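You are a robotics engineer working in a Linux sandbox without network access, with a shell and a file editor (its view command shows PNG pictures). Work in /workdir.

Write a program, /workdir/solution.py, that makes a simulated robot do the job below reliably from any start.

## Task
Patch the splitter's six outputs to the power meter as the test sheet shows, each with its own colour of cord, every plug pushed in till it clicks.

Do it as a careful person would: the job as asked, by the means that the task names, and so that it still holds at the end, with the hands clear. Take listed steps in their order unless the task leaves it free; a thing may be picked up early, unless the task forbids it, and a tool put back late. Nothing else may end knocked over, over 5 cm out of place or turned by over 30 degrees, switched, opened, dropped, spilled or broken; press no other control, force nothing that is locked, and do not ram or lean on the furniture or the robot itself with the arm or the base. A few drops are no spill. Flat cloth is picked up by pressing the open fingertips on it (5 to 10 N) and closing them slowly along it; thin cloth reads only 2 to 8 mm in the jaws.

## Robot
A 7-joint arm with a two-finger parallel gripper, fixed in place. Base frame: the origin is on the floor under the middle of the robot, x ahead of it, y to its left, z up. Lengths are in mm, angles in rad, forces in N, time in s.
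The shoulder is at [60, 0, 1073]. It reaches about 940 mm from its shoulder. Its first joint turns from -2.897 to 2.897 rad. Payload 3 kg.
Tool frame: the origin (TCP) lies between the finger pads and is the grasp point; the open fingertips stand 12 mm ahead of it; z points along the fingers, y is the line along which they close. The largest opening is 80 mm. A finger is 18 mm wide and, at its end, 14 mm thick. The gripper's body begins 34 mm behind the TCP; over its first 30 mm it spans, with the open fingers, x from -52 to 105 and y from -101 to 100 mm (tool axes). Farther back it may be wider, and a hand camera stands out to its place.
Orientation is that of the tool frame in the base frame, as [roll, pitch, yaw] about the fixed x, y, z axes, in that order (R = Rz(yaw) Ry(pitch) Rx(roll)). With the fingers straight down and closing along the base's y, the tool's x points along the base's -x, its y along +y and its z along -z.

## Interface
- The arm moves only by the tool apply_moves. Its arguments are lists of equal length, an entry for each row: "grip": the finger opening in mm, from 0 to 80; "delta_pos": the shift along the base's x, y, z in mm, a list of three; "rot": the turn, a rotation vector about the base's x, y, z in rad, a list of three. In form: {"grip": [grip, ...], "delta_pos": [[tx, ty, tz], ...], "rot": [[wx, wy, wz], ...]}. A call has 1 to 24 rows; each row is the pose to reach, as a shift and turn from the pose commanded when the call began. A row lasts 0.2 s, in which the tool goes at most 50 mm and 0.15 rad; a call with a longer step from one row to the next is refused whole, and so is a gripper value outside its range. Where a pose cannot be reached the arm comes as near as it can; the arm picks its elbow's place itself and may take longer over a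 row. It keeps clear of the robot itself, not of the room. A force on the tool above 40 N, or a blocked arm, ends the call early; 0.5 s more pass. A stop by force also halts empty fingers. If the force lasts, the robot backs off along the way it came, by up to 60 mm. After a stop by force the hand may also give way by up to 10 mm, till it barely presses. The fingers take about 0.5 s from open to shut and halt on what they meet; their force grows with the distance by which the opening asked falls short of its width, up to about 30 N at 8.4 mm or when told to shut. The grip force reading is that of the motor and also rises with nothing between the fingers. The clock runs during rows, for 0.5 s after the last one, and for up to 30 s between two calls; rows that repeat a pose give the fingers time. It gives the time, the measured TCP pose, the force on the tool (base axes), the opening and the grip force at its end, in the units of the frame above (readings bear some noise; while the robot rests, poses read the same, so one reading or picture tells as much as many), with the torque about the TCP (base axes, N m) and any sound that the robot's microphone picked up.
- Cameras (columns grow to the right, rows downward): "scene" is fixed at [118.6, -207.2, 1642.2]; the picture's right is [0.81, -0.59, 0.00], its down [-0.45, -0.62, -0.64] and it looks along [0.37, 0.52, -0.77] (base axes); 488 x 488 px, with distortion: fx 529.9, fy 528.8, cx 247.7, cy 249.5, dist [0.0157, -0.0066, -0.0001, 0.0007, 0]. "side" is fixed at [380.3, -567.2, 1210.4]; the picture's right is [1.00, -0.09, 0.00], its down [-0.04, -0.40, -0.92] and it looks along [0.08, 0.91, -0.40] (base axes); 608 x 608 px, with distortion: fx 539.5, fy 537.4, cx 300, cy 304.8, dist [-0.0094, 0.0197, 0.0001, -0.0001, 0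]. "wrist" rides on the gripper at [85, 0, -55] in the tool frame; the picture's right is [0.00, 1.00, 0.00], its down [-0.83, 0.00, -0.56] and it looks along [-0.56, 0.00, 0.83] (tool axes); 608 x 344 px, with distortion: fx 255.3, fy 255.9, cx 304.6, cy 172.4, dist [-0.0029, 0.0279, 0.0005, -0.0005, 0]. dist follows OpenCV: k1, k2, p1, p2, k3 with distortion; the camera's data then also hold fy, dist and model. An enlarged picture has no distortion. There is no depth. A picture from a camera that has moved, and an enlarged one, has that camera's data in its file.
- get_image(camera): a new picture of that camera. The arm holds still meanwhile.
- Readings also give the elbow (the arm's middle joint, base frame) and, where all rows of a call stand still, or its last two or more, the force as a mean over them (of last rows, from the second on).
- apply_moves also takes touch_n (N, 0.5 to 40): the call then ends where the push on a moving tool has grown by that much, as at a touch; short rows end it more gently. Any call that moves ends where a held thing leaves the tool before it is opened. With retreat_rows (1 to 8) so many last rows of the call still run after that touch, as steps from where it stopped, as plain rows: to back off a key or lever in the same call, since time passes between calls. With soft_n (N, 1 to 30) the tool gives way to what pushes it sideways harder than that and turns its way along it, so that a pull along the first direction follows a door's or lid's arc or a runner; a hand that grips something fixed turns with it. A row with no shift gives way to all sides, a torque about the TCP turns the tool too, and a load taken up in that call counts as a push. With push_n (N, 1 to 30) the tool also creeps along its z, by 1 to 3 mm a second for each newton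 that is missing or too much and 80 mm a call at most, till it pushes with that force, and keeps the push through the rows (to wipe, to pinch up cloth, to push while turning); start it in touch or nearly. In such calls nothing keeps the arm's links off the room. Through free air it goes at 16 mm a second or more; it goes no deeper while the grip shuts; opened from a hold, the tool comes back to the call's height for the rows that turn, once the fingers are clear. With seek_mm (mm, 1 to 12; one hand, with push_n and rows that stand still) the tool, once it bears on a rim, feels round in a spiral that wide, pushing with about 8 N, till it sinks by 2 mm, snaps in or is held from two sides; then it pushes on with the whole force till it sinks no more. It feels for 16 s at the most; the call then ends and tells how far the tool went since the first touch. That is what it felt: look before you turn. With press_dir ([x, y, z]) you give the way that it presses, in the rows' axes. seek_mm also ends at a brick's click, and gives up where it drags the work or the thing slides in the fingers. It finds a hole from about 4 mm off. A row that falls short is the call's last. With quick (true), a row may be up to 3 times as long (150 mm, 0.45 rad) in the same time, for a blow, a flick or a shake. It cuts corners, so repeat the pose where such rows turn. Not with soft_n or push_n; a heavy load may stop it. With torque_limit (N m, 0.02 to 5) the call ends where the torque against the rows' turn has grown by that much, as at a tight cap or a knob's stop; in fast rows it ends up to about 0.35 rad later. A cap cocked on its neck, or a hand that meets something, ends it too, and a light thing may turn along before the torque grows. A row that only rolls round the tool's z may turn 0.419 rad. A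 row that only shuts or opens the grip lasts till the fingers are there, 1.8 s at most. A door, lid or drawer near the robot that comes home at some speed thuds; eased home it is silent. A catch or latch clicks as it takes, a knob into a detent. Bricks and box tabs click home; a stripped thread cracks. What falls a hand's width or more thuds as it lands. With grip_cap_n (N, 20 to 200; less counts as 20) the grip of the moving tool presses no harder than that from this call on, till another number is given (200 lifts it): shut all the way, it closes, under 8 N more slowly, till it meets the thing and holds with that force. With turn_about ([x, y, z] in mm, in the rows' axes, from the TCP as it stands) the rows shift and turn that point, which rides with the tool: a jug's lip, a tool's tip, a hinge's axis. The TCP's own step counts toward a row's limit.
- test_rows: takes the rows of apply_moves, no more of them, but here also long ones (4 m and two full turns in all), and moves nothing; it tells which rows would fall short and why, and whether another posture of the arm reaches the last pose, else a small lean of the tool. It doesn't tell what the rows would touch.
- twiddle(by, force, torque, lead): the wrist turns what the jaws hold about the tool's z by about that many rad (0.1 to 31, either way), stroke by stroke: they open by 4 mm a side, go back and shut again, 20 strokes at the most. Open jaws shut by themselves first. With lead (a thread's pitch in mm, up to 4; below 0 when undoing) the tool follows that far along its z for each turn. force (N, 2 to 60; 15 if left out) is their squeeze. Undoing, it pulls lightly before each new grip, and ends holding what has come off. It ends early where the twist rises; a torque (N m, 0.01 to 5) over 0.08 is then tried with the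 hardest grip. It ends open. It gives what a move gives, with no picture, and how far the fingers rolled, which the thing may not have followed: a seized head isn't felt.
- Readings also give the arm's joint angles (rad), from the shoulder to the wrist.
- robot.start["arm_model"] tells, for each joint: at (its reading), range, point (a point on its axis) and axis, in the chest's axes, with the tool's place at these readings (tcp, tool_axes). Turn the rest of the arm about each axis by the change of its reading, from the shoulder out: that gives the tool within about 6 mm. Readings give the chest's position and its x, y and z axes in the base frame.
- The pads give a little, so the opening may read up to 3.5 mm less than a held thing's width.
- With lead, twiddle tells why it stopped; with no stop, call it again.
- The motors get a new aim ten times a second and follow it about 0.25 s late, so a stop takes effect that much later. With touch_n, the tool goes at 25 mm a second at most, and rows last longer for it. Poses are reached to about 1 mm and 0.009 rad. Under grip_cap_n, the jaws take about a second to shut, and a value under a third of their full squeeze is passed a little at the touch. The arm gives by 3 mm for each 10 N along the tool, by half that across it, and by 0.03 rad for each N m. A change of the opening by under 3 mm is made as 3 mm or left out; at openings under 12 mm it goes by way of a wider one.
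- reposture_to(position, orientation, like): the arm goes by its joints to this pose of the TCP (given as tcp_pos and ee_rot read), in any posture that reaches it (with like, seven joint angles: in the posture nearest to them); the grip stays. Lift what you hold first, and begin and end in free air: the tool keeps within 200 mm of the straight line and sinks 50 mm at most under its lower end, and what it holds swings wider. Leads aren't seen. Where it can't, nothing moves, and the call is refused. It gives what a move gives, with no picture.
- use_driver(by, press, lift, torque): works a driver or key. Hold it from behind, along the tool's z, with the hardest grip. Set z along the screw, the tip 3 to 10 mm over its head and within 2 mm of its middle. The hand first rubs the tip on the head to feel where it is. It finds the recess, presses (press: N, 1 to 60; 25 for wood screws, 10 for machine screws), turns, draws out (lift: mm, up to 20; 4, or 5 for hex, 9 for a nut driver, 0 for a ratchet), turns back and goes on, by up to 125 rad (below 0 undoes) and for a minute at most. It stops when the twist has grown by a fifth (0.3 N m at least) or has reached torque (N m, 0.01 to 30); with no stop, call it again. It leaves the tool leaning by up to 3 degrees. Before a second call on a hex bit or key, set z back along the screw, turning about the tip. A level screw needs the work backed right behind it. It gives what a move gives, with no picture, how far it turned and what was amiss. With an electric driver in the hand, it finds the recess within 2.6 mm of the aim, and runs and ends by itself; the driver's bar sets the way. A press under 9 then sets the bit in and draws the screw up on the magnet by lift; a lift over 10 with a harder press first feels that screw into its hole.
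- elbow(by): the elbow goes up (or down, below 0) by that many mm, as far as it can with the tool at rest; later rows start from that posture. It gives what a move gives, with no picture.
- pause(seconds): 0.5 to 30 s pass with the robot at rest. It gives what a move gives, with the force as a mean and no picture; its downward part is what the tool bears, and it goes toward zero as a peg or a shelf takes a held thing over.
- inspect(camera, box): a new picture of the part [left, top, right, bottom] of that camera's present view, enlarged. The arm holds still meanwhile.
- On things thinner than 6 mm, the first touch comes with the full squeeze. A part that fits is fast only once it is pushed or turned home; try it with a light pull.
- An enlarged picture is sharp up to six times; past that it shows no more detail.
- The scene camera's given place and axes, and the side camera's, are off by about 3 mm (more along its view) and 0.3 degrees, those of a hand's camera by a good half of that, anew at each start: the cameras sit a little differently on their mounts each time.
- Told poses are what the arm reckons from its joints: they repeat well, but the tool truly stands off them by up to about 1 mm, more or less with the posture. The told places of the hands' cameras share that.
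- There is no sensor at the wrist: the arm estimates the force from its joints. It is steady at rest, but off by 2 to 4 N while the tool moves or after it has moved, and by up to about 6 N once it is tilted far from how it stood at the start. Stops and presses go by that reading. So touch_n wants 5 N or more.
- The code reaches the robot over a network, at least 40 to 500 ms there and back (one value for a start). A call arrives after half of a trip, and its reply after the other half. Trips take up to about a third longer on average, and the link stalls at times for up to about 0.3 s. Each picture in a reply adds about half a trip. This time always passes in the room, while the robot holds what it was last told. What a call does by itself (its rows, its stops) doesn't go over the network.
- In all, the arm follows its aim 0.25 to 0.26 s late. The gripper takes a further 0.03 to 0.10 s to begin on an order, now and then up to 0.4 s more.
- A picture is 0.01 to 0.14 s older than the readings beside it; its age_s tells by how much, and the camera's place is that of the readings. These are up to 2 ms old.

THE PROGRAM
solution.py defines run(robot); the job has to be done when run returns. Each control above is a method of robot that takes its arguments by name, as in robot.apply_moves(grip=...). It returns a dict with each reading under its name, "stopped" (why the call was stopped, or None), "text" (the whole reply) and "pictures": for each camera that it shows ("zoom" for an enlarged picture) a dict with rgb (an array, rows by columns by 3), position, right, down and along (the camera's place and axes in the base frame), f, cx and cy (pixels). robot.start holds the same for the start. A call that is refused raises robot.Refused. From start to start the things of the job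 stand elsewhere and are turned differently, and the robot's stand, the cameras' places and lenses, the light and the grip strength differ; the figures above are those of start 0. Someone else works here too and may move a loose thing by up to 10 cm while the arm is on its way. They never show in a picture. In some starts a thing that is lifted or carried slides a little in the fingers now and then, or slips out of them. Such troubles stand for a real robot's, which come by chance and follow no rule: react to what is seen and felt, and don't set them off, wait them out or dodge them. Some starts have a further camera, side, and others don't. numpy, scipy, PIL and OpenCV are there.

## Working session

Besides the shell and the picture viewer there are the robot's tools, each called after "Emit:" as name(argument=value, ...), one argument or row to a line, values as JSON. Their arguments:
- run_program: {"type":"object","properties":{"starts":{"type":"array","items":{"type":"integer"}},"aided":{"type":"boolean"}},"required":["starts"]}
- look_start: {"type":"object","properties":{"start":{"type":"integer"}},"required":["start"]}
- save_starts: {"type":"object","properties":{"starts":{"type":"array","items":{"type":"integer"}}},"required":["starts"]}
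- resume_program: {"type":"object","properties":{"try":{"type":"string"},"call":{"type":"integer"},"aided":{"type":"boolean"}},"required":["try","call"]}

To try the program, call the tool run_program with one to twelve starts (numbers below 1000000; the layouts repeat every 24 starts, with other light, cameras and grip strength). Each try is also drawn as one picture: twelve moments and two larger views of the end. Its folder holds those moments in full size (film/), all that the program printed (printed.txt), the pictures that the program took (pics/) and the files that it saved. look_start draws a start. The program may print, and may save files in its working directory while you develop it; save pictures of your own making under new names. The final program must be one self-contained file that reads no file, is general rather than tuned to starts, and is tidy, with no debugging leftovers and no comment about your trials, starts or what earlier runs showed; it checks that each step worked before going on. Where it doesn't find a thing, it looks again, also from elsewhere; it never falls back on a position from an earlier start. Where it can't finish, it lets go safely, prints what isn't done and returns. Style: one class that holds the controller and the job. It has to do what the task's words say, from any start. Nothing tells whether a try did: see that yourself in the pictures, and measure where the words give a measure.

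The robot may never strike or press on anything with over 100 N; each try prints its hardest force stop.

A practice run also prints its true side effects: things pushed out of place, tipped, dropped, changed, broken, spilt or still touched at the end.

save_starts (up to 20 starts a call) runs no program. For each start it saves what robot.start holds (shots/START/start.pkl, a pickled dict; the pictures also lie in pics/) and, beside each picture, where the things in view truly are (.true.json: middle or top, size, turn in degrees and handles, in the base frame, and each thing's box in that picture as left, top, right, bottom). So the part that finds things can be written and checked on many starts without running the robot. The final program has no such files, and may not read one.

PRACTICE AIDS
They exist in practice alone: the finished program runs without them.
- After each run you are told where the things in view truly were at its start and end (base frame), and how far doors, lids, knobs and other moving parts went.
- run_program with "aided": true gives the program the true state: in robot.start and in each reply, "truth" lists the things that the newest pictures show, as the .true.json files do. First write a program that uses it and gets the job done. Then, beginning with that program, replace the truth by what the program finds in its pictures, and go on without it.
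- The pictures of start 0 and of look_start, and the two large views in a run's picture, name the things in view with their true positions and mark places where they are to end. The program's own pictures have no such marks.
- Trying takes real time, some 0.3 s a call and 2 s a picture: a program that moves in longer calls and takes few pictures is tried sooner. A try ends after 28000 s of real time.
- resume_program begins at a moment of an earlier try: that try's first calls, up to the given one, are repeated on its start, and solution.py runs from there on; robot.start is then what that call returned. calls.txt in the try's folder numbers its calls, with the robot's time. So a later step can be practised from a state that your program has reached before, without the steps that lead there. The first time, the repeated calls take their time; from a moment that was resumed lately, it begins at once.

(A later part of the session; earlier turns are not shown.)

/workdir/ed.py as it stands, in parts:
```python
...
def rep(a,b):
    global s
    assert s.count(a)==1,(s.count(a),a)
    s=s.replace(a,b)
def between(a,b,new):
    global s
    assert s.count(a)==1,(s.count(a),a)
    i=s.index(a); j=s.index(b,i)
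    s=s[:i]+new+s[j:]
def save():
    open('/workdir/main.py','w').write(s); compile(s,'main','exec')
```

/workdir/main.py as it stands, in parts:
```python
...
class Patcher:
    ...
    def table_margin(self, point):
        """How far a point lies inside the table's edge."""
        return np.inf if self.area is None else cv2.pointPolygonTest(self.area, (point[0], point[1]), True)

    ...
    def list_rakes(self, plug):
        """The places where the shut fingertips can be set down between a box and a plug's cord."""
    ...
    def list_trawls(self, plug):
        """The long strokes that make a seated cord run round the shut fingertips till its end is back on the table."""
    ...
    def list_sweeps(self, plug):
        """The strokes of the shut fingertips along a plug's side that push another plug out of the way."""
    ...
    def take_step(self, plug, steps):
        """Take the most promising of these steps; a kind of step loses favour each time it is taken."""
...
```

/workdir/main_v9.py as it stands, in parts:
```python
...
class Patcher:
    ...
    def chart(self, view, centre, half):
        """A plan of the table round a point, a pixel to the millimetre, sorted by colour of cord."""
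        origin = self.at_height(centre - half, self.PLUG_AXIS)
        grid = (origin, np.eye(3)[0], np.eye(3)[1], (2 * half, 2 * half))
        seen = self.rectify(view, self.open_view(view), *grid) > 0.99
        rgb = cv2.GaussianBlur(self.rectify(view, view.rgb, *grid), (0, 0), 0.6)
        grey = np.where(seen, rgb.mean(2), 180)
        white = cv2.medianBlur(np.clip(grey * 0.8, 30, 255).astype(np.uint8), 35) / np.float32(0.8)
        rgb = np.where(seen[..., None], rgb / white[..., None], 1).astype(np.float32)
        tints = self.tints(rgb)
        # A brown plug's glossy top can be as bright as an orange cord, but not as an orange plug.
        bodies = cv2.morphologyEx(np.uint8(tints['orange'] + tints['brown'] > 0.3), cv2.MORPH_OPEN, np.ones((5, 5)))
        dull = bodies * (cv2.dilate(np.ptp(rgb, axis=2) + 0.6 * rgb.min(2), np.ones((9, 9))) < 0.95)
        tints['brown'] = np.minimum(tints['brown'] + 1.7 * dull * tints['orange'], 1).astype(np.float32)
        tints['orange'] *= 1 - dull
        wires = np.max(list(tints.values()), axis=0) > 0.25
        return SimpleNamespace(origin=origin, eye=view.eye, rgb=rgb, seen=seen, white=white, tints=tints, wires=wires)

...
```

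```bash
cd /workdir; cp main.py main_v10.py; sed -n 1,135p main.py
```

```text
"""Patch the splitter's six outputs to the power meter as the test sheet shows.

Everything is seen with the wrist camera. The hand's attitude is a heading (the way the fingers
lean, with the camera trailing) and a lean from the vertical. Units are mm, rad and N.
"""
from collections import Counter
from itertools import product
from types import SimpleNamespace

import cv2
import numpy as np
from scipy.ndimage import map_coordinates, median_filter
from scipy.optimize import linear_sum_assignment, minimize
from scipy.spatial.transform import Rotation

UP = np.array([0.0, 0.0, 1.0])


class Patcher:
    # The splitter and the meter.
    BOX_WIDTH, BOX_DEPTH, BOX_HEIGHT = 260.0, 170.0, 111.0
    PITCH, SOCKET_HEIGHT, SOCKET_DEPTH = 38.0, 42.0, 7.7
    FOOT_ACROSS, FOOT_DEPTHS = 106.0, (24.0, 146.0)
    FREE_DEPTH = 125.0      # beside the boxes the table is bare this far behind their fronts
    PROUD_LIMIT = 15.0      # how far a box may stand ahead of its neighbour before the hand meets it
    NUDGE_LIMIT = 42.0      # how far a box's middle may be moved to make room
    REST_LIMIT = 45.0       # how far it may be left from its place
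    LIFT_LIMIT = 58.0       # and how far it may be taken for a while, to free a cord
    HOIST, EASE = 17.0, 7.0     # how far the hand raises a box for its feet to pass over a cord, or just to slide

    # The cords: hue in degrees, its tolerance, and the chroma of a plug against the table.
    COLOURS = {'red': (3, 8, 0.70), 'orange': (23, 8, 0.80), 'brown': (24, 10, 0.33),
               'yellow': (44, 9, 0.62), 'green': (133, 25, 0.40), 'blue': (215, 25, 0.50)}
    PLUG_HALF_LENGTH, PLUG_AXIS, SEATED_LENGTH = 25.0, 4.0, 55.0
    CORD_LENGTH = 605.0     # from the middle of one plug to that of the other
    TAUT_SPAN = 580.0       # from a seated plug's boot to the body of the other plug, with the cord drawn straight
    CORD_SPAN = 520.0       # how far from its socket a seated cord's free plug may be taken
    EDGE_MARGIN = 70.0      # cords that are pushed nearer to the table's edge may slide off
    SURE_LIKENESS = 0.86    # how well an outline has to match to be taken for a plug

    # The hand and the arm.
    LEAN = np.radians(27)   # the camera clears the table and the hand clears a box's upper edge
    CAMERA = np.array([85.0, 0.0, -55.0])
    CAMERA_PITCH = np.radians(34)
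    PAD_EDGE, PAD_WIDTH = np.array([7.8, 0.0, 11.2]), 17.8
    STEEP, FACE_LEAN, RAKE_LEAN, DRAG_LEAN = np.radians((8, 15, 22, 30))
    OPENING, NARROW = 20.0, 18.0
    OVER_CORDS = 3.7        # fingertips this far above the table pass over a cord
    TRAVEL_HEIGHT, CARRY_HEIGHT, HANG_HEIGHT = 140.0, 90.0, 300.0
    SKIM_HEIGHT = 62.0      # with the TCP this high the fingers pass over the cords that hang from the sockets
    GRASP_ROLL, TURN_ROLL = np.radians((14, 65))
    STIFFNESS = 2.4
    AT_MOUTH = -5.8         # a plug that stops this short of its seat has not entered the socket
    SHOULDER = np.array([60.0, 0.0, 1073.0])
    WRIST_REACH = 700.0

    # When to give up: steps for one plug, and seconds in all.
    PATIENCE, TIME_LIMIT = 48, 4500.0

    def __init__(self, robot):
        self.robot = robot
        self.grip = 80.0
        self.gains = None           # white balance
        self.mount = np.zeros(3)    # error of the camera's place, in the tool frame
        self.table = None
        self.boxes = []             # the splitter, then the meter
        self.sheet = {}             # colour -> (splitter socket, meter socket)
        self.loose = []             # plugs last seen lying on the table
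        self.plugged = set()        # (colour, index of the box)
        self.unlatched = set()      # those of them that were not heard to click
        self.tries = Counter()      # (colour, index of the box, kind of step) -> how often it was taken
        self.steps = Counter()      # (colour, index of the box) -> steps taken for that plug
        self.setbacks = Counter()   # the same, with more for steps that came to nothing; puts a plug back in the queue
        self.lead = Counter()       # how far a plug has been put forward in the queue
        self.rolled = set()         # (colour, index of the box) of plugs that lie on their side
        self.widths = [7.9]         # what the jaws read on plugs that went in
        self.snags = [[], []]       # for each box, the cords that are caught behind a front foot
        self.misses = []            # places where a plug was sought in vain
        self.pinches = []           # places where a cord was gone for
        self.least_likeness = self.SURE_LIKENESS
        self.area = None            # outline of the table
        self.backdrop = None        # the line from which on other things may stand: a point and a normal
        self.clicks = self.pops = 0
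        self.chance = np.random.default_rng(0)
        self.hull = self.hand_points()
        self.note(robot.start)

    # ------------------------------------------------------------------ geometry

    @staticmethod
    def ahead(heading):
        return np.stack([np.cos(heading), np.sin(heading), np.zeros_like(heading)], -1)

    @staticmethod
    def right(heading):
        return np.stack([np.sin(heading), -np.cos(heading), np.zeros_like(heading)], -1)

    @staticmethod
    def wrap(angle, low=-np.pi):
        return (angle - low) % (2 * np.pi) + low

    @staticmethod
    def attitude(heading, lean, roll=0.0):
        return Rotation.from_euler('ZXY', [heading, roll, np.pi - lean])

    @staticmethod
    def tip_drop(lean):
        """How far the fingers' lowest edge lies below the TCP."""
        return 12 * np.cos(lean) + 9 * abs(np.sin(lean))

    def azimuth(self, point):
        return np.arctan2(point[1] - self.SHOULDER[1], point[0] - self.SHOULDER[0])

    def radius(self, point):
        return np.linalg.norm((point - self.SHOULDER)[:2])

    def at_height(self, point, height):
        return np.array([point[0], point[1], self.table + height])

    def socket(self, box, index):
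        return box.centre + self.right(box.heading) * self.PITCH * (index - 2.5)

    def socket_for(self, colour, end):
        return self.socket(self.boxes[end], self.sheet[colour][end])

    def on_box(self, box, points):
        """How far points lie behind a box's front and to the right of its middle."""
        return (points - box.centre) @ self.ahead(box.heading), (points - box.centre) @ self.right(box.heading)

    def nearest_box(self, point):
        return min(self.boxes, key=lambda box: np.linalg.norm(box.centre - point))

    def work_heading(self):
        return np.arctan2(*sum(self.ahead(box.heading) for box in self.boxes)[1::-1])
```

```bash
cd /workdir; sed -n 1745,1923p main.py
```

```text
    def swing_forward(self, end, side, lack):
        """Swing one side of a box forward by a seated plug till its pose lacks nothing by that measure."""
        box = self.boxes[end]
        colours = [colour for colour in self.sheet if (colour, end) in self.plugged and self.has_room(colour, end)]
        if colours and self.tries[None, end, 'swing'] < 3:
            self.tries[None, end, 'swing'] += 1
            colour = min(colours, key=lambda colour: abs(self.on_box(box, self.socket_for(colour, end))[1] - side * 20))
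            self.shift_box(colour, end, self.EASE, lambda pose: (-max(lack(pose), 0), side))

    def restore(self, end):
        """Bring a box forward again that the pushing has taken too far from its place."""
        box = self.boxes[end]
        shift = self.displacement(end, box)
        if np.linalg.norm(shift) > self.REST_LIMIT and shift @ self.ahead(box.heading) > 0:
            self.swing_forward(end, np.copysign(1, shift @ self.right(box.heading)), lambda pose: 2 * (
                np.linalg.norm(self.displacement(end, pose)) - self.NUDGE_LIMIT + 2))

    def free_cords(self):
        """Free the cords that are caught behind a front foot; their plugs are too thick to pass under a box."""
        self.snags = [self.find_snags(end) for end in (0, 1)]
        for end in (0, 1, 0, 1):
            for colour in self.list_handles(end) if self.snags[end] else ():
                print('handle by', colour, end, [(snag.colour, snag.side) for snag in self.snags[end]])  # DBG
                if self.seat({(colour, end)}, 4):
                    self.shift_box(colour, end, self.HOIST, lambda pose: self.next_shift(end, pose))
                    self.snags[end] = self.find_snags(end)
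                    break
        self.snags = [[], []]

    # ------------------------------------------------------------------ the job

    def name(self, colour, end):
        return f'the {colour} plug at {("output", "channel")[end]} {("123456", "ABCDEF")[end][self.sheet[colour][end]]}'

    def rank(self, plug):
        """Plugs at the table's edge or against a box come first, then those that slack cords would soon cover."""
        heading, key = self.work_heading(), (plug.colour, self.destination(plug))
        offset = plug.centre - self.work_point(0, 0)
        return (abs(offset @ self.right(heading)) + abs(offset @ self.ahead(heading)) / 2
                - 600 * self.is_walled_in(plug) - self.lead[key] + 700 * (self.setbacks[key] // 8)
                - 700 * (self.table_margin(plug.centre) < 25) + 1800 * (not self.has_room(*key)))

    def awaits_mate(self, colour, end):
        """Whether a plug that lies on its side had better wait till the other end of its cord is seated."""
        mate = colour, 1 - end
        return (colour, end) in self.rolled and mate not in self.plugged | self.rolled and self.steps[mate] < 16

    def gives_way(self, plug):
        """Let other plugs go first whose cords lie on this one and would be carried along with it."""
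        others = [other for other in self.loose if other.colour != plug.colour
                  and self.destination(other) == plug.key[1] and self.is_covered(plug, other.colour)]
        if not others or self.is_walled_in(plug) or self.tries[(*plug.key, 'wait')] > 1:
            return False
        print('gives way', round(self.reply['time']), plug.key, [other.colour for other in others])  # DBG
        self.tries[(*plug.key, 'wait')] += 1
        for other in others:
            self.lead[other.colour, plug.key[1]] += np.clip(self.rank(other) - self.rank(plug) + 150, 0, 800)
        return True

    def take_step(self, plug, steps):
        """Take the most promising of these steps; a kind of step loses favour each time it is taken."""
        for step in steps:
            step.cost += self.tries[(*plug.key, step.kind)] * self.chance.uniform(30, 50) / (1 + (step.cost == 0))
        print(round(self.reply['time']), 'handle', *plug.key, plug.centre[:2].round(1), round(np.degrees(plug.heading)), round(float(plug.likeness), 2), 'tries', self.steps[plug.key], 'direct', bool(self.list_picks(plug)), 'crossed', self.is_crossed(plug), 'cord', len(plug.cord) * 5, {k: round(min(s.cost for s in steps if s.kind == k)) for k in {s.kind for s in steps}})  # DBG
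        self.steps[plug.key] += 1
        self.setbacks[plug.key] += 1
        for _ in range(5):
            if not steps:
                break
            best = min(steps, key=lambda step: step.cost)
            if best.act(plug, best):
                self.tries[(*plug.key, best.kind)] += 1
                return
            steps = [step for step in steps if step.kind != best.kind or abs(step.distance - best.distance) > 50
                     or abs(self.wrap(step.heading - best.heading)) > 0.5 or step.lean < best.lean]
        self.steps[plug.key] += 2
        self.setbacks[plug.key] += -self.setbacks[plug.key] % 8

    def handle(self, plug):
        """Bring a plug one step nearer to its socket."""
        steps = (self.list_picks(plug) + self.list_sweeps(plug) + self.list_body_holds(plug)
                 + self.list_cord_holds(plug) + self.list_rolls(plug))
        if self.is_walled_in(plug):
            steps += self.list_rakes(plug) + self.list_drags(plug)
        if not steps:
            self.sight_far_cord(plug)
            steps = self.list_rakes(plug)
        self.take_step(plug, steps)

    def fish(self, colour, end):
        """Draw out a plug that can't be seen by its cord, which is followed from the seated end."""
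        box, heading = self.boxes[1 - end], self.work_heading()
        seated = self.socket_for(colour, 1 - end) - self.ahead(box.heading) * 17
        across = (seated - self.work_point(0, 0)) @ self.right(heading)
        chart = self.look(self.work_point(170, 0.3 * across), 350, heading, 450)
        scale = (chart.eye[2] - chart.origin[2]) / (chart.eye[2] - seated[2])
        mate = SimpleNamespace(colour=colour, heading=box.heading, centre=chart.eye + (seated - chart.eye) * scale)
        cord = [SimpleNamespace(distance=self.CORD_LENGTH - piece.distance, point=piece.point, found=piece.found,
                                heading=self.wrap(piece.heading + np.pi))
                for piece in self.trace(chart, mate, 590)[:30:-1]]
        print('fish', colour, end, len(cord), cord and (cord[0].point.round(), cord[0].distance))  # DBG
        if cord and all(plug.colour != colour for plug in self.loose):
            plug = SimpleNamespace(colour=colour, key=(colour, end), centre=cord[0].point, heading=cord[0].heading,
                                   likeness=0.0, chart=chart, cord=cord)
            plug.others = self.foreign(chart, plug)
            self.loose.append(plug)
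            holds = self.list_cord_holds(plug)
            for hold in holds:
                hold.act = self.haul if hold.distance > 80 else self.relay
            trawls = self.list_trawls(plug) if self.table_margin(plug.centre) < 30 else []
            self.take_step(plug, trawls + holds or self.list_rakes(plug))

    def seat(self, wanted, patience):
        """Work till the wanted plugs are seated, with at most so many steps for each; tells whether they are."""
        unseen = 0
        for _ in range(patience * len(wanted)):
            if self.pops:
                self.check_sockets()
            if wanted <= self.plugged or self.reply['time'] > self.robot.start['time'] + self.TIME_LIMIT:
                break
            self.make_room()
            if self.missing() > unseen:
                self.survey()
            unseen = self.missing()
            sought = sorted(key for key in wanted - self.plugged
                            if self.steps[key] < patience and not self.awaits_mate(*key))
            plugs = [plug for plug in self.loose if (plug.colour, self.destination(plug)) in sought]
            if plugs:
                plug = self.examine(min(plugs, key=self.rank))
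                if plug is not None and not (len(wanted) > 1 and self.gives_way(plug)):
                    self.handle(plug)
                    self.least_likeness = self.SURE_LIKENESS
            elif sought:
                colour, end = min(sought, key=lambda key: self.steps[key])
                self.steps[colour, end] += 3
                self.least_likeness, unseen = max(self.least_likeness - 0.06, 0.72), 0
                self.check_sockets()
                if self.open_ends(colour) == [end]:
                    self.fish(colour, end)
            else:
                break
            for plug in self.loose:
                plug.chart = None
        return wanted <= self.plugged

    def patch_all(self):
        wanted = {(colour, end) for colour in self.sheet for end in (0, 1)}
        for _ in range(3):
            done = self.seat(wanted, self.PATIENCE)
            self.check_sockets()
            self.restore(0)
            self.restore(1)
            if not self.unlatched and (not done or wanted <= self.plugged):
                return

    def run(self):
        try:
            self.locate_boxes()
            self.calibrate_mount()
            self.note_places()
            self.read_sheet()
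            self.survey()
            self.free_cords()
            self.patch_all()
        except (RuntimeError, self.robot.Refused) as trouble:
            print('stopped:', trouble)
            if self.backdrop and self.grip == 0:
                self.put_down()
        self.rise()
        undone = [self.name(colour, end) for colour in self.sheet for end in self.open_ends(colour)]
        undone += [self.name(*key) + ' (no click was heard)' for key in sorted(self.unlatched)]
        if not self.sheet:
            undone = ['the whole job']
        print('not done: ' + ', '.join(undone) if undone else 'all twelve plugs are seated')
        print('time', round(self.reply['time']))  # DBG


def run(robot):
    Patcher(robot).run()
```

```bash
cd /workdir; sed -n 735,775p main.py; echo ...; sed -n 1000,1300p main.py
```

```text
        for box in self.boxes:
            solids.append(np.array([self.at_height(
                box.centre + self.right(box.heading) * side * (self.BOX_WIDTH / 2 + 2) + self.ahead(box.heading) * deep,
                high) for side in (-1, 1) for deep in (-2, self.BOX_DEPTH) for high in (8, self.BOX_HEIGHT + 2)]))
        for colour, end in self.plugged:
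            heading = self.boxes[end].heading
            solids.append(np.array([
                self.socket_for(colour, end) + self.right(heading) * side - self.ahead(heading) * out + UP * high
                for side in (-8, 8) for out in (0, self.SEATED_LENGTH) for high in (-8, 7)]))
        mask = np.ones(view.rgb.shape[:2], np.uint8)
        for solid in solids:
            corners = np.clip(self.project(view, solid), -5000, 5000).astype(np.int32)
            cv2.fillConvexPoly(mask, cv2.convexHull(corners), 0)
        return mask.astype(np.float32)

    def chart(self, view, centre, half):
        """A plan of the table round a point, a pixel to the millimetre, sorted by colour of cord."""
        origin = self.at_height(centre - half, self.PLUG_AXIS)
        grid = (origin, np.eye(3)[0], np.eye(3)[1], (2 * half, 2 * half))
        seen = self.rectify(view, self.open_view(view), *grid) > 0.99
        rgb = cv2.GaussianBlur(self.rectify(view, view.rgb, *grid), (0, 0), 0.6)
        grey = np.where(seen, rgb.mean(2), 180)
        white = cv2.medianBlur(np.clip(grey * 0.8, 30, 255).astype(np.uint8), 35) / np.float32(0.8)
        rgb = np.where(seen[..., None], rgb / white[..., None], 1).astype(np.float32)
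        strands = self.tints(rgb)
        tints = dict(strands)
        # A brown plug's glossy top can be as bright as an orange cord, but not as an orange plug.
        bodies = cv2.morphologyEx(np.uint8(tints['orange'] + tints['brown'] > 0.3), cv2.MORPH_OPEN, np.ones((5, 5)))
        dull = bodies * (cv2.dilate(np.ptp(rgb, axis=2) + 0.6 * rgb.min(2), np.ones((9, 9))) < 0.95)
        tints['brown'] = np.minimum(tints['brown'] + 1.7 * dull * tints['orange'], 1).astype(np.float32)
        tints['orange'] = tints['orange'] * (1 - dull)
        wires = np.max(list(tints.values()), axis=0) > 0.25
        return SimpleNamespace(origin=origin, eye=view.eye, seen=seen, white=white, tints=tints, strands=strands,
                               wires=wires,
                               rgb=rgb,  # DBG
                               )

    def read_chart(self, chart, layer, points):
        return self.sample(layer.astype(np.float32, copy=False), (points - chart.origin)[..., :2])

    def match_plug(self, chart, colour, centre, heading):
...
        return self.clearance(self.at_height(plug.centre, self.tip_drop(self.LEAN)), plug.heading, self.LEAN) <= 5

    def is_crossed(self, plug, front=26):
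        """Whether another cord runs over or under the plug, up to that far ahead of its centre."""
        return min(self.clutter(plug, plug.centre, plug.heading, (-12, front), (8, 12))) > 5

    def stain(self, plug, colour, along, across):
        """Area of a colour within a patch on each side of a plug's axis."""
        points = self.patch(plug.centre, plug.heading, along, across)
        values = self.read_chart(plug.chart, plug.chart.tints[colour], points)
        return [(side > 0.35).sum() for side in np.split(values, 2)]

    def is_covered(self, plug, colour):
        """Whether a cord of that colour runs over the plug."""
        return min(self.stain(plug, colour, (-24, 18), (0, 1)) + self.stain(plug, colour, (-30, 24), (7, 10))) > 2

    def is_crowded(self, plug):
        """Whether fingertips that slide along the table would catch another cord along with the plug."""
        return (sum(self.clutter(plug, plug.centre, plug.heading, (-10, 8), (8, 25))) > 6 or any(
            sum(self.stain(plug, colour, (-16, 26), (5, 8))) > 15 for colour in self.sheet if colour != plug.colour))

    def may_go(self, plug, point, distance):
        """Whether the cord's place that far from the plug may be brought to a point."""
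        spans = [np.linalg.norm(point - self.socket_for(colour, end))
                 for colour, end in self.plugged if colour == plug.colour]
        return distance + max(spans, default=0) < self.CORD_SPAN and self.table_margin(point) > self.EDGE_MARGIN

    def list_picks(self, plug):
        """The step that takes a plug straight to its socket, if the hand can get at it."""
        if not self.accessible(plug.centre, plug.heading):
            return []
        cost = 45 * self.is_crossed(plug, 10) + 60 * len(self.blockers(plug, plug.centre, plug.heading))
        return [SimpleNamespace(kind='pick', act=self.plug_in, cost=cost + 150 * (plug.key in self.rolled),
                                distance=0.0, heading=plug.heading, lean=self.LEAN)]

    def body_hold(self, plug, flip, lean, cost, skew=0.0):
        """A way to take a plug by its body, or None if the hand can't get there."""
        point, heading = plug.centre + self.ahead(plug.heading) * 3, plug.heading + flip + skew
        opening = self.OPENING + 22 * abs(np.tan(skew))
        if not self.accessible(point, heading, lean, 4):
            return None
        cost += 60 * (abs(skew) + self.is_crossed(plug, 10) + len(self.blockers(plug, point, heading, opening)))
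        return SimpleNamespace(kind='body', act=self.relay, cost=cost, distance=-3.0, point=point, along=plug.heading,
                               heading=heading, flip=flip, lean=lean, opening=opening)

    def list_body_holds(self, plug):
        """The ways to take a plug by its body for laying it elsewhere; askew only if there is no straight one."""
        ways = (0, self.LEAN, 40), (0, self.STEEP, 50), (np.pi, self.LEAN, 70), (np.pi, self.STEEP, 70)
        for skew in np.radians((0, 25, 38, 48)):
            holds = [self.body_hold(plug, *way, turn) for way in ways for turn in {skew, -skew}]
            if any(holds):
                return [hold for hold in holds if hold]
        return []

    def cord_hold(self, plug, piece, skew, flip, lean):
        """A way to pinch a piece of a plug's cord, or None if the hand can't get there."""
        heading, opening = piece.heading + skew + flip, 16 + 9 * abs(np.tan(skew))
        point = piece.point + self.ahead(heading) * 2 * np.sin(lean)
        if not piece.found or not self.accessible(point, heading, lean, 4):
            return None
        if not sum(self.clutter(plug, point, heading, (-8, 5), (3, opening / 2 + 24))):
            opening += 14
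        wires = sum(self.clutter(plug, point, heading, (-8, 5), (3, opening / 2 + 15)))
        repeats = sum(np.linalg.norm(point - place) < 25 for place in self.pinches)
        cost = (105 + piece.distance / 3 + 35 * skew ** 2 + min(5 * wires, 80) + wires + 30 * bool(flip) + 45 * repeats
                + 100 * len(self.blockers(plug, point, heading, opening)) + 10 * (lean != self.LEAN))
        return SimpleNamespace(kind='cord', act=self.relay, cost=cost, distance=piece.distance, point=point,
                               along=piece.heading, heading=heading, flip=flip, lean=lean, opening=opening)

    def list_cord_holds(self, plug):
        """The ways to take a plug by its cord for laying it elsewhere."""
        holds = [self.cord_hold(plug, piece, skew, flip, lean) for piece in plug.cord[7:16] + plug.cord[16::2]
                 for skew in np.radians((0, 20, -20, 40, -40, 60, -60))
                 for flip in (0, np.pi) for lean in (self.LEAN, self.STEEP)]
        return [hold for hold in holds if hold]

    def list_rolls(self, plug):
        """The ways to take a plug that lies on its side for turning it over."""
        holds = self.list_body_holds(plug) if plug.key in self.rolled else []
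        for hold in holds:
            hold.kind, hold.act, hold.cost = 'roll', self.turn_over, hold.cost - 300
        return holds

    def list_rakes(self, plug):
        """The places where the shut fingertips can be set down between a box and a plug's cord."""
        line = [SimpleNamespace(distance=-7.0, point=plug.centre + self.ahead(plug.heading) * 7)]
        line += [piece for piece in plug.cord if piece.found]
        points = np.array([piece.point for piece in line])
        widths = np.interp([piece.distance for piece in line], (0, 25), (4.5, 1.5))
        ways = (8, self.RAKE_LEAN, 15), (8, self.LEAN, 20), (5, self.LEAN, 30), (2.5, self.LEAN, 60)
        rakes = []
        for piece in line:
            heading = self.nearest_box(piece.point).heading
            beside = abs((points - piece.point) @ self.right(heading)) < 17
            edge = np.max(((points - piece.point) @ self.ahead(heading) + widths)[beside])
            for gap, lean, cost in ways:
                point = piece.point + self.ahead(heading) * (edge + gap + 2.6)
                if edge < 25 and self.box_gap(point[None])[0] < 130 and self.accessible(point, heading, lean, 3):
                    cost += min(3 * sum(self.clutter(plug, point, heading, (-4, 8), (0, 14))), 50)
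                    rakes.append(SimpleNamespace(
                        kind='rake', act=self.rake, cost=cost + 0.4 * abs(piece.distance - 55), distance=piece.distance,
                        point=point, end=self.end_of_rake(plug, point, heading, piece.distance), heading=heading,
                        lean=lean))
                    break
        return rakes

    def end_of_rake(self, plug, point, heading, distance):
        stroke = np.clip(140 - self.box_gap(point[None])[0] + max(distance - 55, 0), 45, 220)
        while stroke > 30 and not self.may_go(plug, point - self.ahead(heading) * stroke, min(distance, 100)):
            stroke -= 10
        return point - self.ahead(heading) * stroke

    def list_trawls(self, plug):
        """The long strokes that make a seated cord run round the shut fingertips till its end is back on the table."""
        trawls = []
        for piece in [piece for piece in plug.cord if piece.found and self.table_margin(piece.point) > 45][:16:5]:
            for angle, span in product(np.radians((100, -100, 112, -112)), (500, 440)):
                end = self.at_height(self.anchor(plug) + self.ahead(self.work_heading() + angle) * span, 0)
                way, length = np.arctan2(*(end - piece.point)[1::-1]), np.linalg.norm(end - piece.point)
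                point = piece.point - self.ahead(way) * 30
                cost = sum(self.clutter(plug, point, way, (-12, length), (0, 12))) / 10 + (500 - span) / 3
                if abs(np.sin(way - piece.heading)) > 0.5 and self.table_margin(end) > 90:
                    trawls += [SimpleNamespace(kind='trawl', act=self.rake, cost=cost + extra, distance=piece.distance,
                                               point=point, end=end, heading=way + flip, lean=lean)
                               for flip, lean, extra in ((np.pi, self.RAKE_LEAN, 0), (0, self.STEEP, 15))
                               if all(self.accessible(place, way + flip, lean) for place in (point, end))]
        return trawls

    def list_sweeps(self, plug):
        """The strokes of the shut fingertips along a plug's side that push another plug out of the way."""
        sweeps = []
        for other in self.blockers(plug, plug.centre, plug.heading):
            nose = other.centre + self.ahead(other.heading) * self.PLUG_HALF_LENGTH - plug.centre
            way = -self.ahead(plug.heading) * np.copysign(1, np.cos(other.heading - plug.heading))
            right = self.right(plug.heading)
            out = right * np.copysign(1, (nose - 17 * self.ahead(other.heading)) @ right)
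            point, end = plug.centre + out * 20.5 + way * (nose @ way - 20), plug.centre + out * 25 + way * 32
            risky = self.table_margin(end) < min(self.table_margin(point) - 20, self.EDGE_MARGIN + 20)
            sweeps += [SimpleNamespace(kind='sweep', act=lambda _, step, other=other: self.rake(other, step),
                                       cost=25 + 10 * flip + 100 * risky, distance=0.0, point=point, end=end,
                                       heading=plug.heading + flip, lean=self.STEEP) for flip in (0, np.pi)
                       if all(self.accessible(place, plug.heading + flip, self.STEEP, 4) for place in (point, end))]
        return sweeps

    def list_drags(self, plug):
        """The step that draws a plug from a box with the shut fingertips pressed on it."""
        heading = self.nearest_box(plug.centre).heading
        point = plug.centre + self.ahead(plug.heading) * 7 + self.ahead(heading) * 3.5
        pos = self.at_height(point, self.tip_drop(self.DRAG_LEAN) + 2 * self.PLUG_AXIS)
        if not (self.in_reach(pos, heading, self.DRAG_LEAN) and self.clearance(pos, heading, self.DRAG_LEAN) > 2):
            return []
        return [SimpleNamespace(kind='drag', act=self.drag, cost=75, distance=0.0, point=pos, heading=heading,
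                                lean=self.DRAG_LEAN)]

    def choose_spot(self, plug, hold):
        """Where to bring the hand so that a plug held close lies clear and within reach."""
        chart = plug.chart
        room = cv2.distanceTransform((chart.seen & (plug.others == 0)).astype(np.uint8), cv2.DIST_L2, 3)
        shifts = np.stack(np.meshgrid(np.arange(-200, 201, 10), np.arange(-200, 201, 10), 0), -1).reshape(-1, 3)
        shifts = shifts[self.box_gap(plug.centre + shifts) > 100]
        length = np.linalg.norm(shifts, axis=1)
        near_edge = np.maximum([110 - self.table_margin(plug.centre + shift) for shift in shifts], 0)
        spots = []
        for heading in self.work_heading() + np.radians(np.arange(-90, 91, 15)):
            outline = np.array([self.ahead(heading) * along + self.right(heading) * across
                                for along in (-14, -3, 8, 20, 30) for across in (-20, -10, 0, 10, 20)])
            free = self.read_chart(chart, room, (plug.centre + shifts)[:, None] + outline).min(1)
            costs = (near_edge + length / 4 + np.maximum(shifts @ self.ahead(hold.along), 0) / 2 + 60 * (length < 35)
                     + 25 * abs(self.wrap(heading - hold.along)) + 12 * np.maximum(12 - free, 0) + 100 * (free < 3))
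            spots += [(cost, plug.centre + shift, heading) for cost, shift in zip(costs, shifts)]
        for _, centre, heading in sorted(spots, key=lambda spot: spot[0])[:6000]:
            hand = centre - self.ahead(heading) * hold.distance
            if (self.table_margin(centre) > 60 and 345 < self.radius(centre) < 790
                    and self.may_go(plug, hand, hold.distance) and self.accessible(centre, heading, margin=25)
                    and self.accessible(hand, heading + hold.flip, hold.lean, 10)):
                return hand, heading + hold.flip
        return None

    def choose_tow(self, plug, hold):
        """Where to bring the hand so that a cord held far from its plug draws it out to the open table."""
        hands = np.array([self.work_point(back, across)
                          for back in range(120, 301, 30) for across in range(-330, 331, 30)])
        offsets = plug.centre - hands
        lengths = np.linalg.norm(offsets, axis=1)
        centres = hands + offsets * np.minimum(hold.distance / lengths, 1)[:, None]
        costs = (0.3 * np.linalg.norm(hands - hold.point, axis=1) - np.minimum(self.box_gap(centres), 140)
                 - np.minimum(lengths - hold.distance, 90))
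        for hand in hands[np.argsort(costs)]:
            if (np.linalg.norm(hand - hold.point) > 40 and self.radius(hand) > 320
                    and self.may_go(plug, hand, hold.distance) and self.accessible(hand, hold.heading, hold.lean, 10)):
                return hand, hold.heading
        return None

    def take_hold(self, plug, hold):
        """Come down on a plug or its cord and shut the fingers, unless something is in their way."""
        by_body = hold.kind != 'cord'
        if not by_body:
            self.pinches.append(hold.point)
        height = self.lower(hold.point, hold.heading, hold.lean, self.OVER_CORDS if by_body else 0)
        print('  height', round(height, 1))  # DBG
        if height > (7 if by_body else 3.5):
            self.setbacks[plug.key] += 2
            self.rise()
            return False
        self.set_grip(0.0)
        print('  width', self.reply['grip_width'])  # DBG
        return True

    def lift_off(self, heading, distance):
        """Raise what the fingers hold, first drawing it that far back from under what lies on it."""
        back = self.pos - self.ahead(heading) * distance + UP * 6
        if distance and self.clearance(back, self.heading, self.lean) > 3 and not self.creep(back):
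            return False
        lifted = self.at_height(self.pos, self.SKIM_HEIGHT)
        back = lifted - self.ahead(heading) * 15
        return self.creep(back if self.clearance(back, self.heading, self.lean) > 5 else lifted)

    def relay(self, plug, hold, via=()):
        """Take a plug or its cord and lay it elsewhere, by way of these poses; tells whether the arm could try."""
        towing = hold.distance > 80
        spot = (self.choose_tow if towing else self.choose_spot)(plug, hold)
        if spot is None:
            return False
        hand, heading = spot
        floor = self.tip_drop(hold.lean)
        poses = [(*pose, hold.lean) for pose in (*via, (self.at_height(hand, floor + 5), heading))]
        self.grip = hold.opening
        print('  relay d', hold.distance, 'cost', round(hold.cost), 'at', hold.point[:2].round(), round(np.degrees(hold.heading)), 'skew', round(np.degrees(self.wrap(hold.heading - hold.along))), 'lean', round(np.degrees(hold.lean)), 'to', hand[:2].round(), round(np.degrees(heading)), hold.kind)  # DBG
        if not self.come_over(self.at_height(hold.point, floor), hold.heading, hold.lean, poses):
            return False
        if self.take_hold(plug, hold):
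            if self.lift_off(hold.along, 45 * self.is_crossed(plug)):
                for pose in (*via, (self.at_height(hand, self.SKIM_HEIGHT), heading)):
                    self.convey(*pose)
                    if via: print('  hauled', (self.pos - pose[0]).round(), self.reply['grip_width'], self.force)  # DBG
            trail = (plug.centre - self.pos) if towing else self.ahead(self.heading - hold.flip)
            self.expect_at(plug, self.pos + trail * hold.distance / np.linalg.norm(trail))
            self.put_down()
        return True

    def anchor(self, plug):
        """Where a plug's cord leaves the boot of its other plug when that is seated."""
        colour, end = plug.key
        return self.socket_for(colour, 1 - end) - self.ahead(self.boxes[1 - end].heading) * 42

    def haul(self, plug, hold):
        """Lift a seated cord so high that its free plug is drawn along all the way; tells whether the arm could try."""
        facing = self.work_heading()
        heading = facing + np.clip(self.wrap(hold.heading - facing), -1.3, 1.3)
        tether = self.TAUT_SPAN - 45 - hold.distance
        tops = [self.anchor(plug) + tether * (UP * np.cos(tilt) - self.ahead(facing + turn) * np.sin(tilt))
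                for tilt in np.radians(np.arange(5, 70, 15)) for turn in np.radians(np.arange(-75, 76, 25))]
        tops = [self.at_height(top, min(top[2] - self.table, hold.distance + 60)) for top in tops]
        tops = [top for top in tops
                if self.in_reach(top, heading, hold.lean) and self.clearance(top, heading, hold.lean) > 15]
        if not tops:
            return False
        top = max(tops, key=lambda top: min(np.linalg.norm(top - plug.centre), hold.distance + 150)
                  - 0.1 * np.linalg.norm(top - hold.point))
        print('  haul to', top.round(), 'pull', round(np.linalg.norm(top - plug.centre) - hold.distance))  # DBG
        return self.relay(plug, hold, [(top, heading)])

    def choose_stretch(self, plug, hold):
        """Where to bring the hand so that a plug's cord runs straight from its other socket over the open table."""
        for angle in np.radians((108, 104, 112, 100, 117, 96, 123, 130)) * (1 if plug.key[1] else -1):
            heading = self.work_heading() - angle
            hands = [self.anchor(plug) + self.ahead(heading) * (self.TAUT_SPAN - slack) for slack in (60, 0)]
            if all(self.table_margin(hand) > 50 and self.accessible(hand, heading + hold.flip, hold.lean, 10)
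                   and self.accessible(hand, heading, margin=15) for hand in hands):
                return hands[0], heading + hold.flip
        return None

    def stretch(self, line):
        """Draw the held plug on along that heading till its cord is taut, then slacken it a little."""
        start = self.pos
        if self.creep(start + self.ahead(line) * 38):
            self.move(start + self.ahead(line) * 68, step=1.0, touch_n=5)
        print('  taut', round(np.linalg.norm(self.pos - start) - 60, 1), str(self.reply['stopped'])[:12], self.force)  # DBG
        self.move(self.pos - self.ahead(line) * 15)

    def dangle(self, line):
        """Let the cord hang from the held plug for a moment, then lay it out along that heading again."""
        spot = self.pos
        if self.creep(self.at_height(spot - self.ahead(line) * 110, self.HANG_HEIGHT)):
            self.rows(np.zeros((10, 3)))
        self.creep(spot + UP * 30)

    def roll_height(self, roll):
        """How high the TCP has to be for the hand to clear the table at that roll."""
        return max(12 - self.attitude(0.0, self.lean, roll).apply(self.hull)[:, 2].min(), self.SKIM_HEIGHT)

    def tip_out(self, outward):
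        """Roll the hand far over, away from the robot or toward it, and let the held plug slide out of it."""
        side = np.copysign(1, self.right(self.heading) @ (self.pos - self.SHOULDER)) * (1 if outward else -1)
        for roll in (side * self.TURN_ROLL, -side * self.TURN_ROLL):
            pos = self.at_height(self.pos, self.roll_height(roll))
            print('  tip?', round(np.degrees(roll)), round(self.clearance(pos, self.heading, self.lean, roll)))  # DBG
            if (self.clearance(pos, self.heading, self.lean, roll) > 8
                    and self.can_follow([(pos, self.heading, self.lean)], roll)):
                self.move(pos)
                self.move(pos, roll=roll, touch_n=14)
```

```bash
cd /workdir; cat > /tmp/x.py <<'EOF'
from ed import *
rep("from itertools import product\n", "")
between("    def list_trawls(self, plug):", "    def list_sweeps(self, plug):", "")
rep("""            trawls = self.list_trawls(plug) if self.table_margin(plug.centre) < 30 else []
            self.take_step(plug, trawls + holds or self.list_rakes(plug))""", """            self.take_step(plug, holds or self.list_rakes(plug))""")
rep("""                               wires=wires,
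                               rgb=rgb,  # DBG
                               )""", """                               wires=wires)""")
save()
EOF
cat ed.py; PYTHONPATH=/workdir python3 /tmp/x.py; grep -n "def list_sweeps" -B6 -A3 main.py; grep -n "\.rgb" main.py | head -30; python3 fin.py; python3 -c "import ast;ast.parse(open('solution.py').read())"; grep -c DBG solution.py; wc -l solution.py
```

```text
"""tiny editor for main.py"""
s=open('/workdir/main.py').read()
def rep(a,b):
    global s
    assert s.count(a)==1,(s.count(a),a)
    s=s.replace(a,b)
def between(a,b,new):
    global s
    assert s.count(a)==1,(s.count(a),a)
    i=s.index(a); j=s.index(b,i)
    s=s[:i]+new+s[j:]
def save():
    open('/workdir/main.py','w').write(s); compile(s,'main','exec')
1103-    def end_of_rake(self, plug, point, heading, distance):
1104-        stroke = np.clip(140 - self.box_gap(point[None])[0] + max(distance - 55, 0), 45, 220)
1105-        while stroke > 30 and not self.may_go(plug, point - self.ahead(heading) * stroke, min(distance, 100)):
1106-            stroke -= 10
1107-        return point - self.ahead(heading) * stroke
1108-
1109:    def list_sweeps(self, plug):
1110-        """The strokes of the shut fingertips along a plug's side that push another plug out of the way."""
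1111-        sweeps = []
1112-        for other in self.blockers(plug, plug.centre, plug.heading):
350:        middle = np.clip(self.project(view, point), half, view.rgb.shape[1::-1] - half)
395:        return np.stack([self.sample(view.rgb[..., channel], pixels) for channel in range(3)], -1)
414:        grey = self.rectify(view, view.rgb.mean(2), edge - 15 * across - 5 * down, across / 10, down / 10, (301, 161))
439:        red, green, blue = view.rgb.transpose(2, 0, 1)
466:        box.light = np.median(self.sample(view.rgb.mean(2), self.project(view, between)))
650:        paper = cv2.morphologyEx(cv2.blur(view.rgb.min(2), (3, 3)), cv2.MORPH_CLOSE, np.ones((size, size), np.uint8))
651:        return view.rgb / np.maximum(paper, 60)[..., None]
743:        mask = np.ones(view.rgb.shape[:2], np.uint8)
754:        rgb = cv2.GaussianBlur(self.rectify(view, view.rgb, *grid), (0, 0), 0.6)
1434:        front = self.rectify(view, view.rgb, corner, right / 10, -UP / 10, (161, 200))
1866 lines; long: []
unused members []
undefined members set()
unused fields set()
0
1865 solution.py
```

```bash
cd /workdir; cp solution.py final_v10.py; cp main.py main_v10.py
```

```text
(no output)
```

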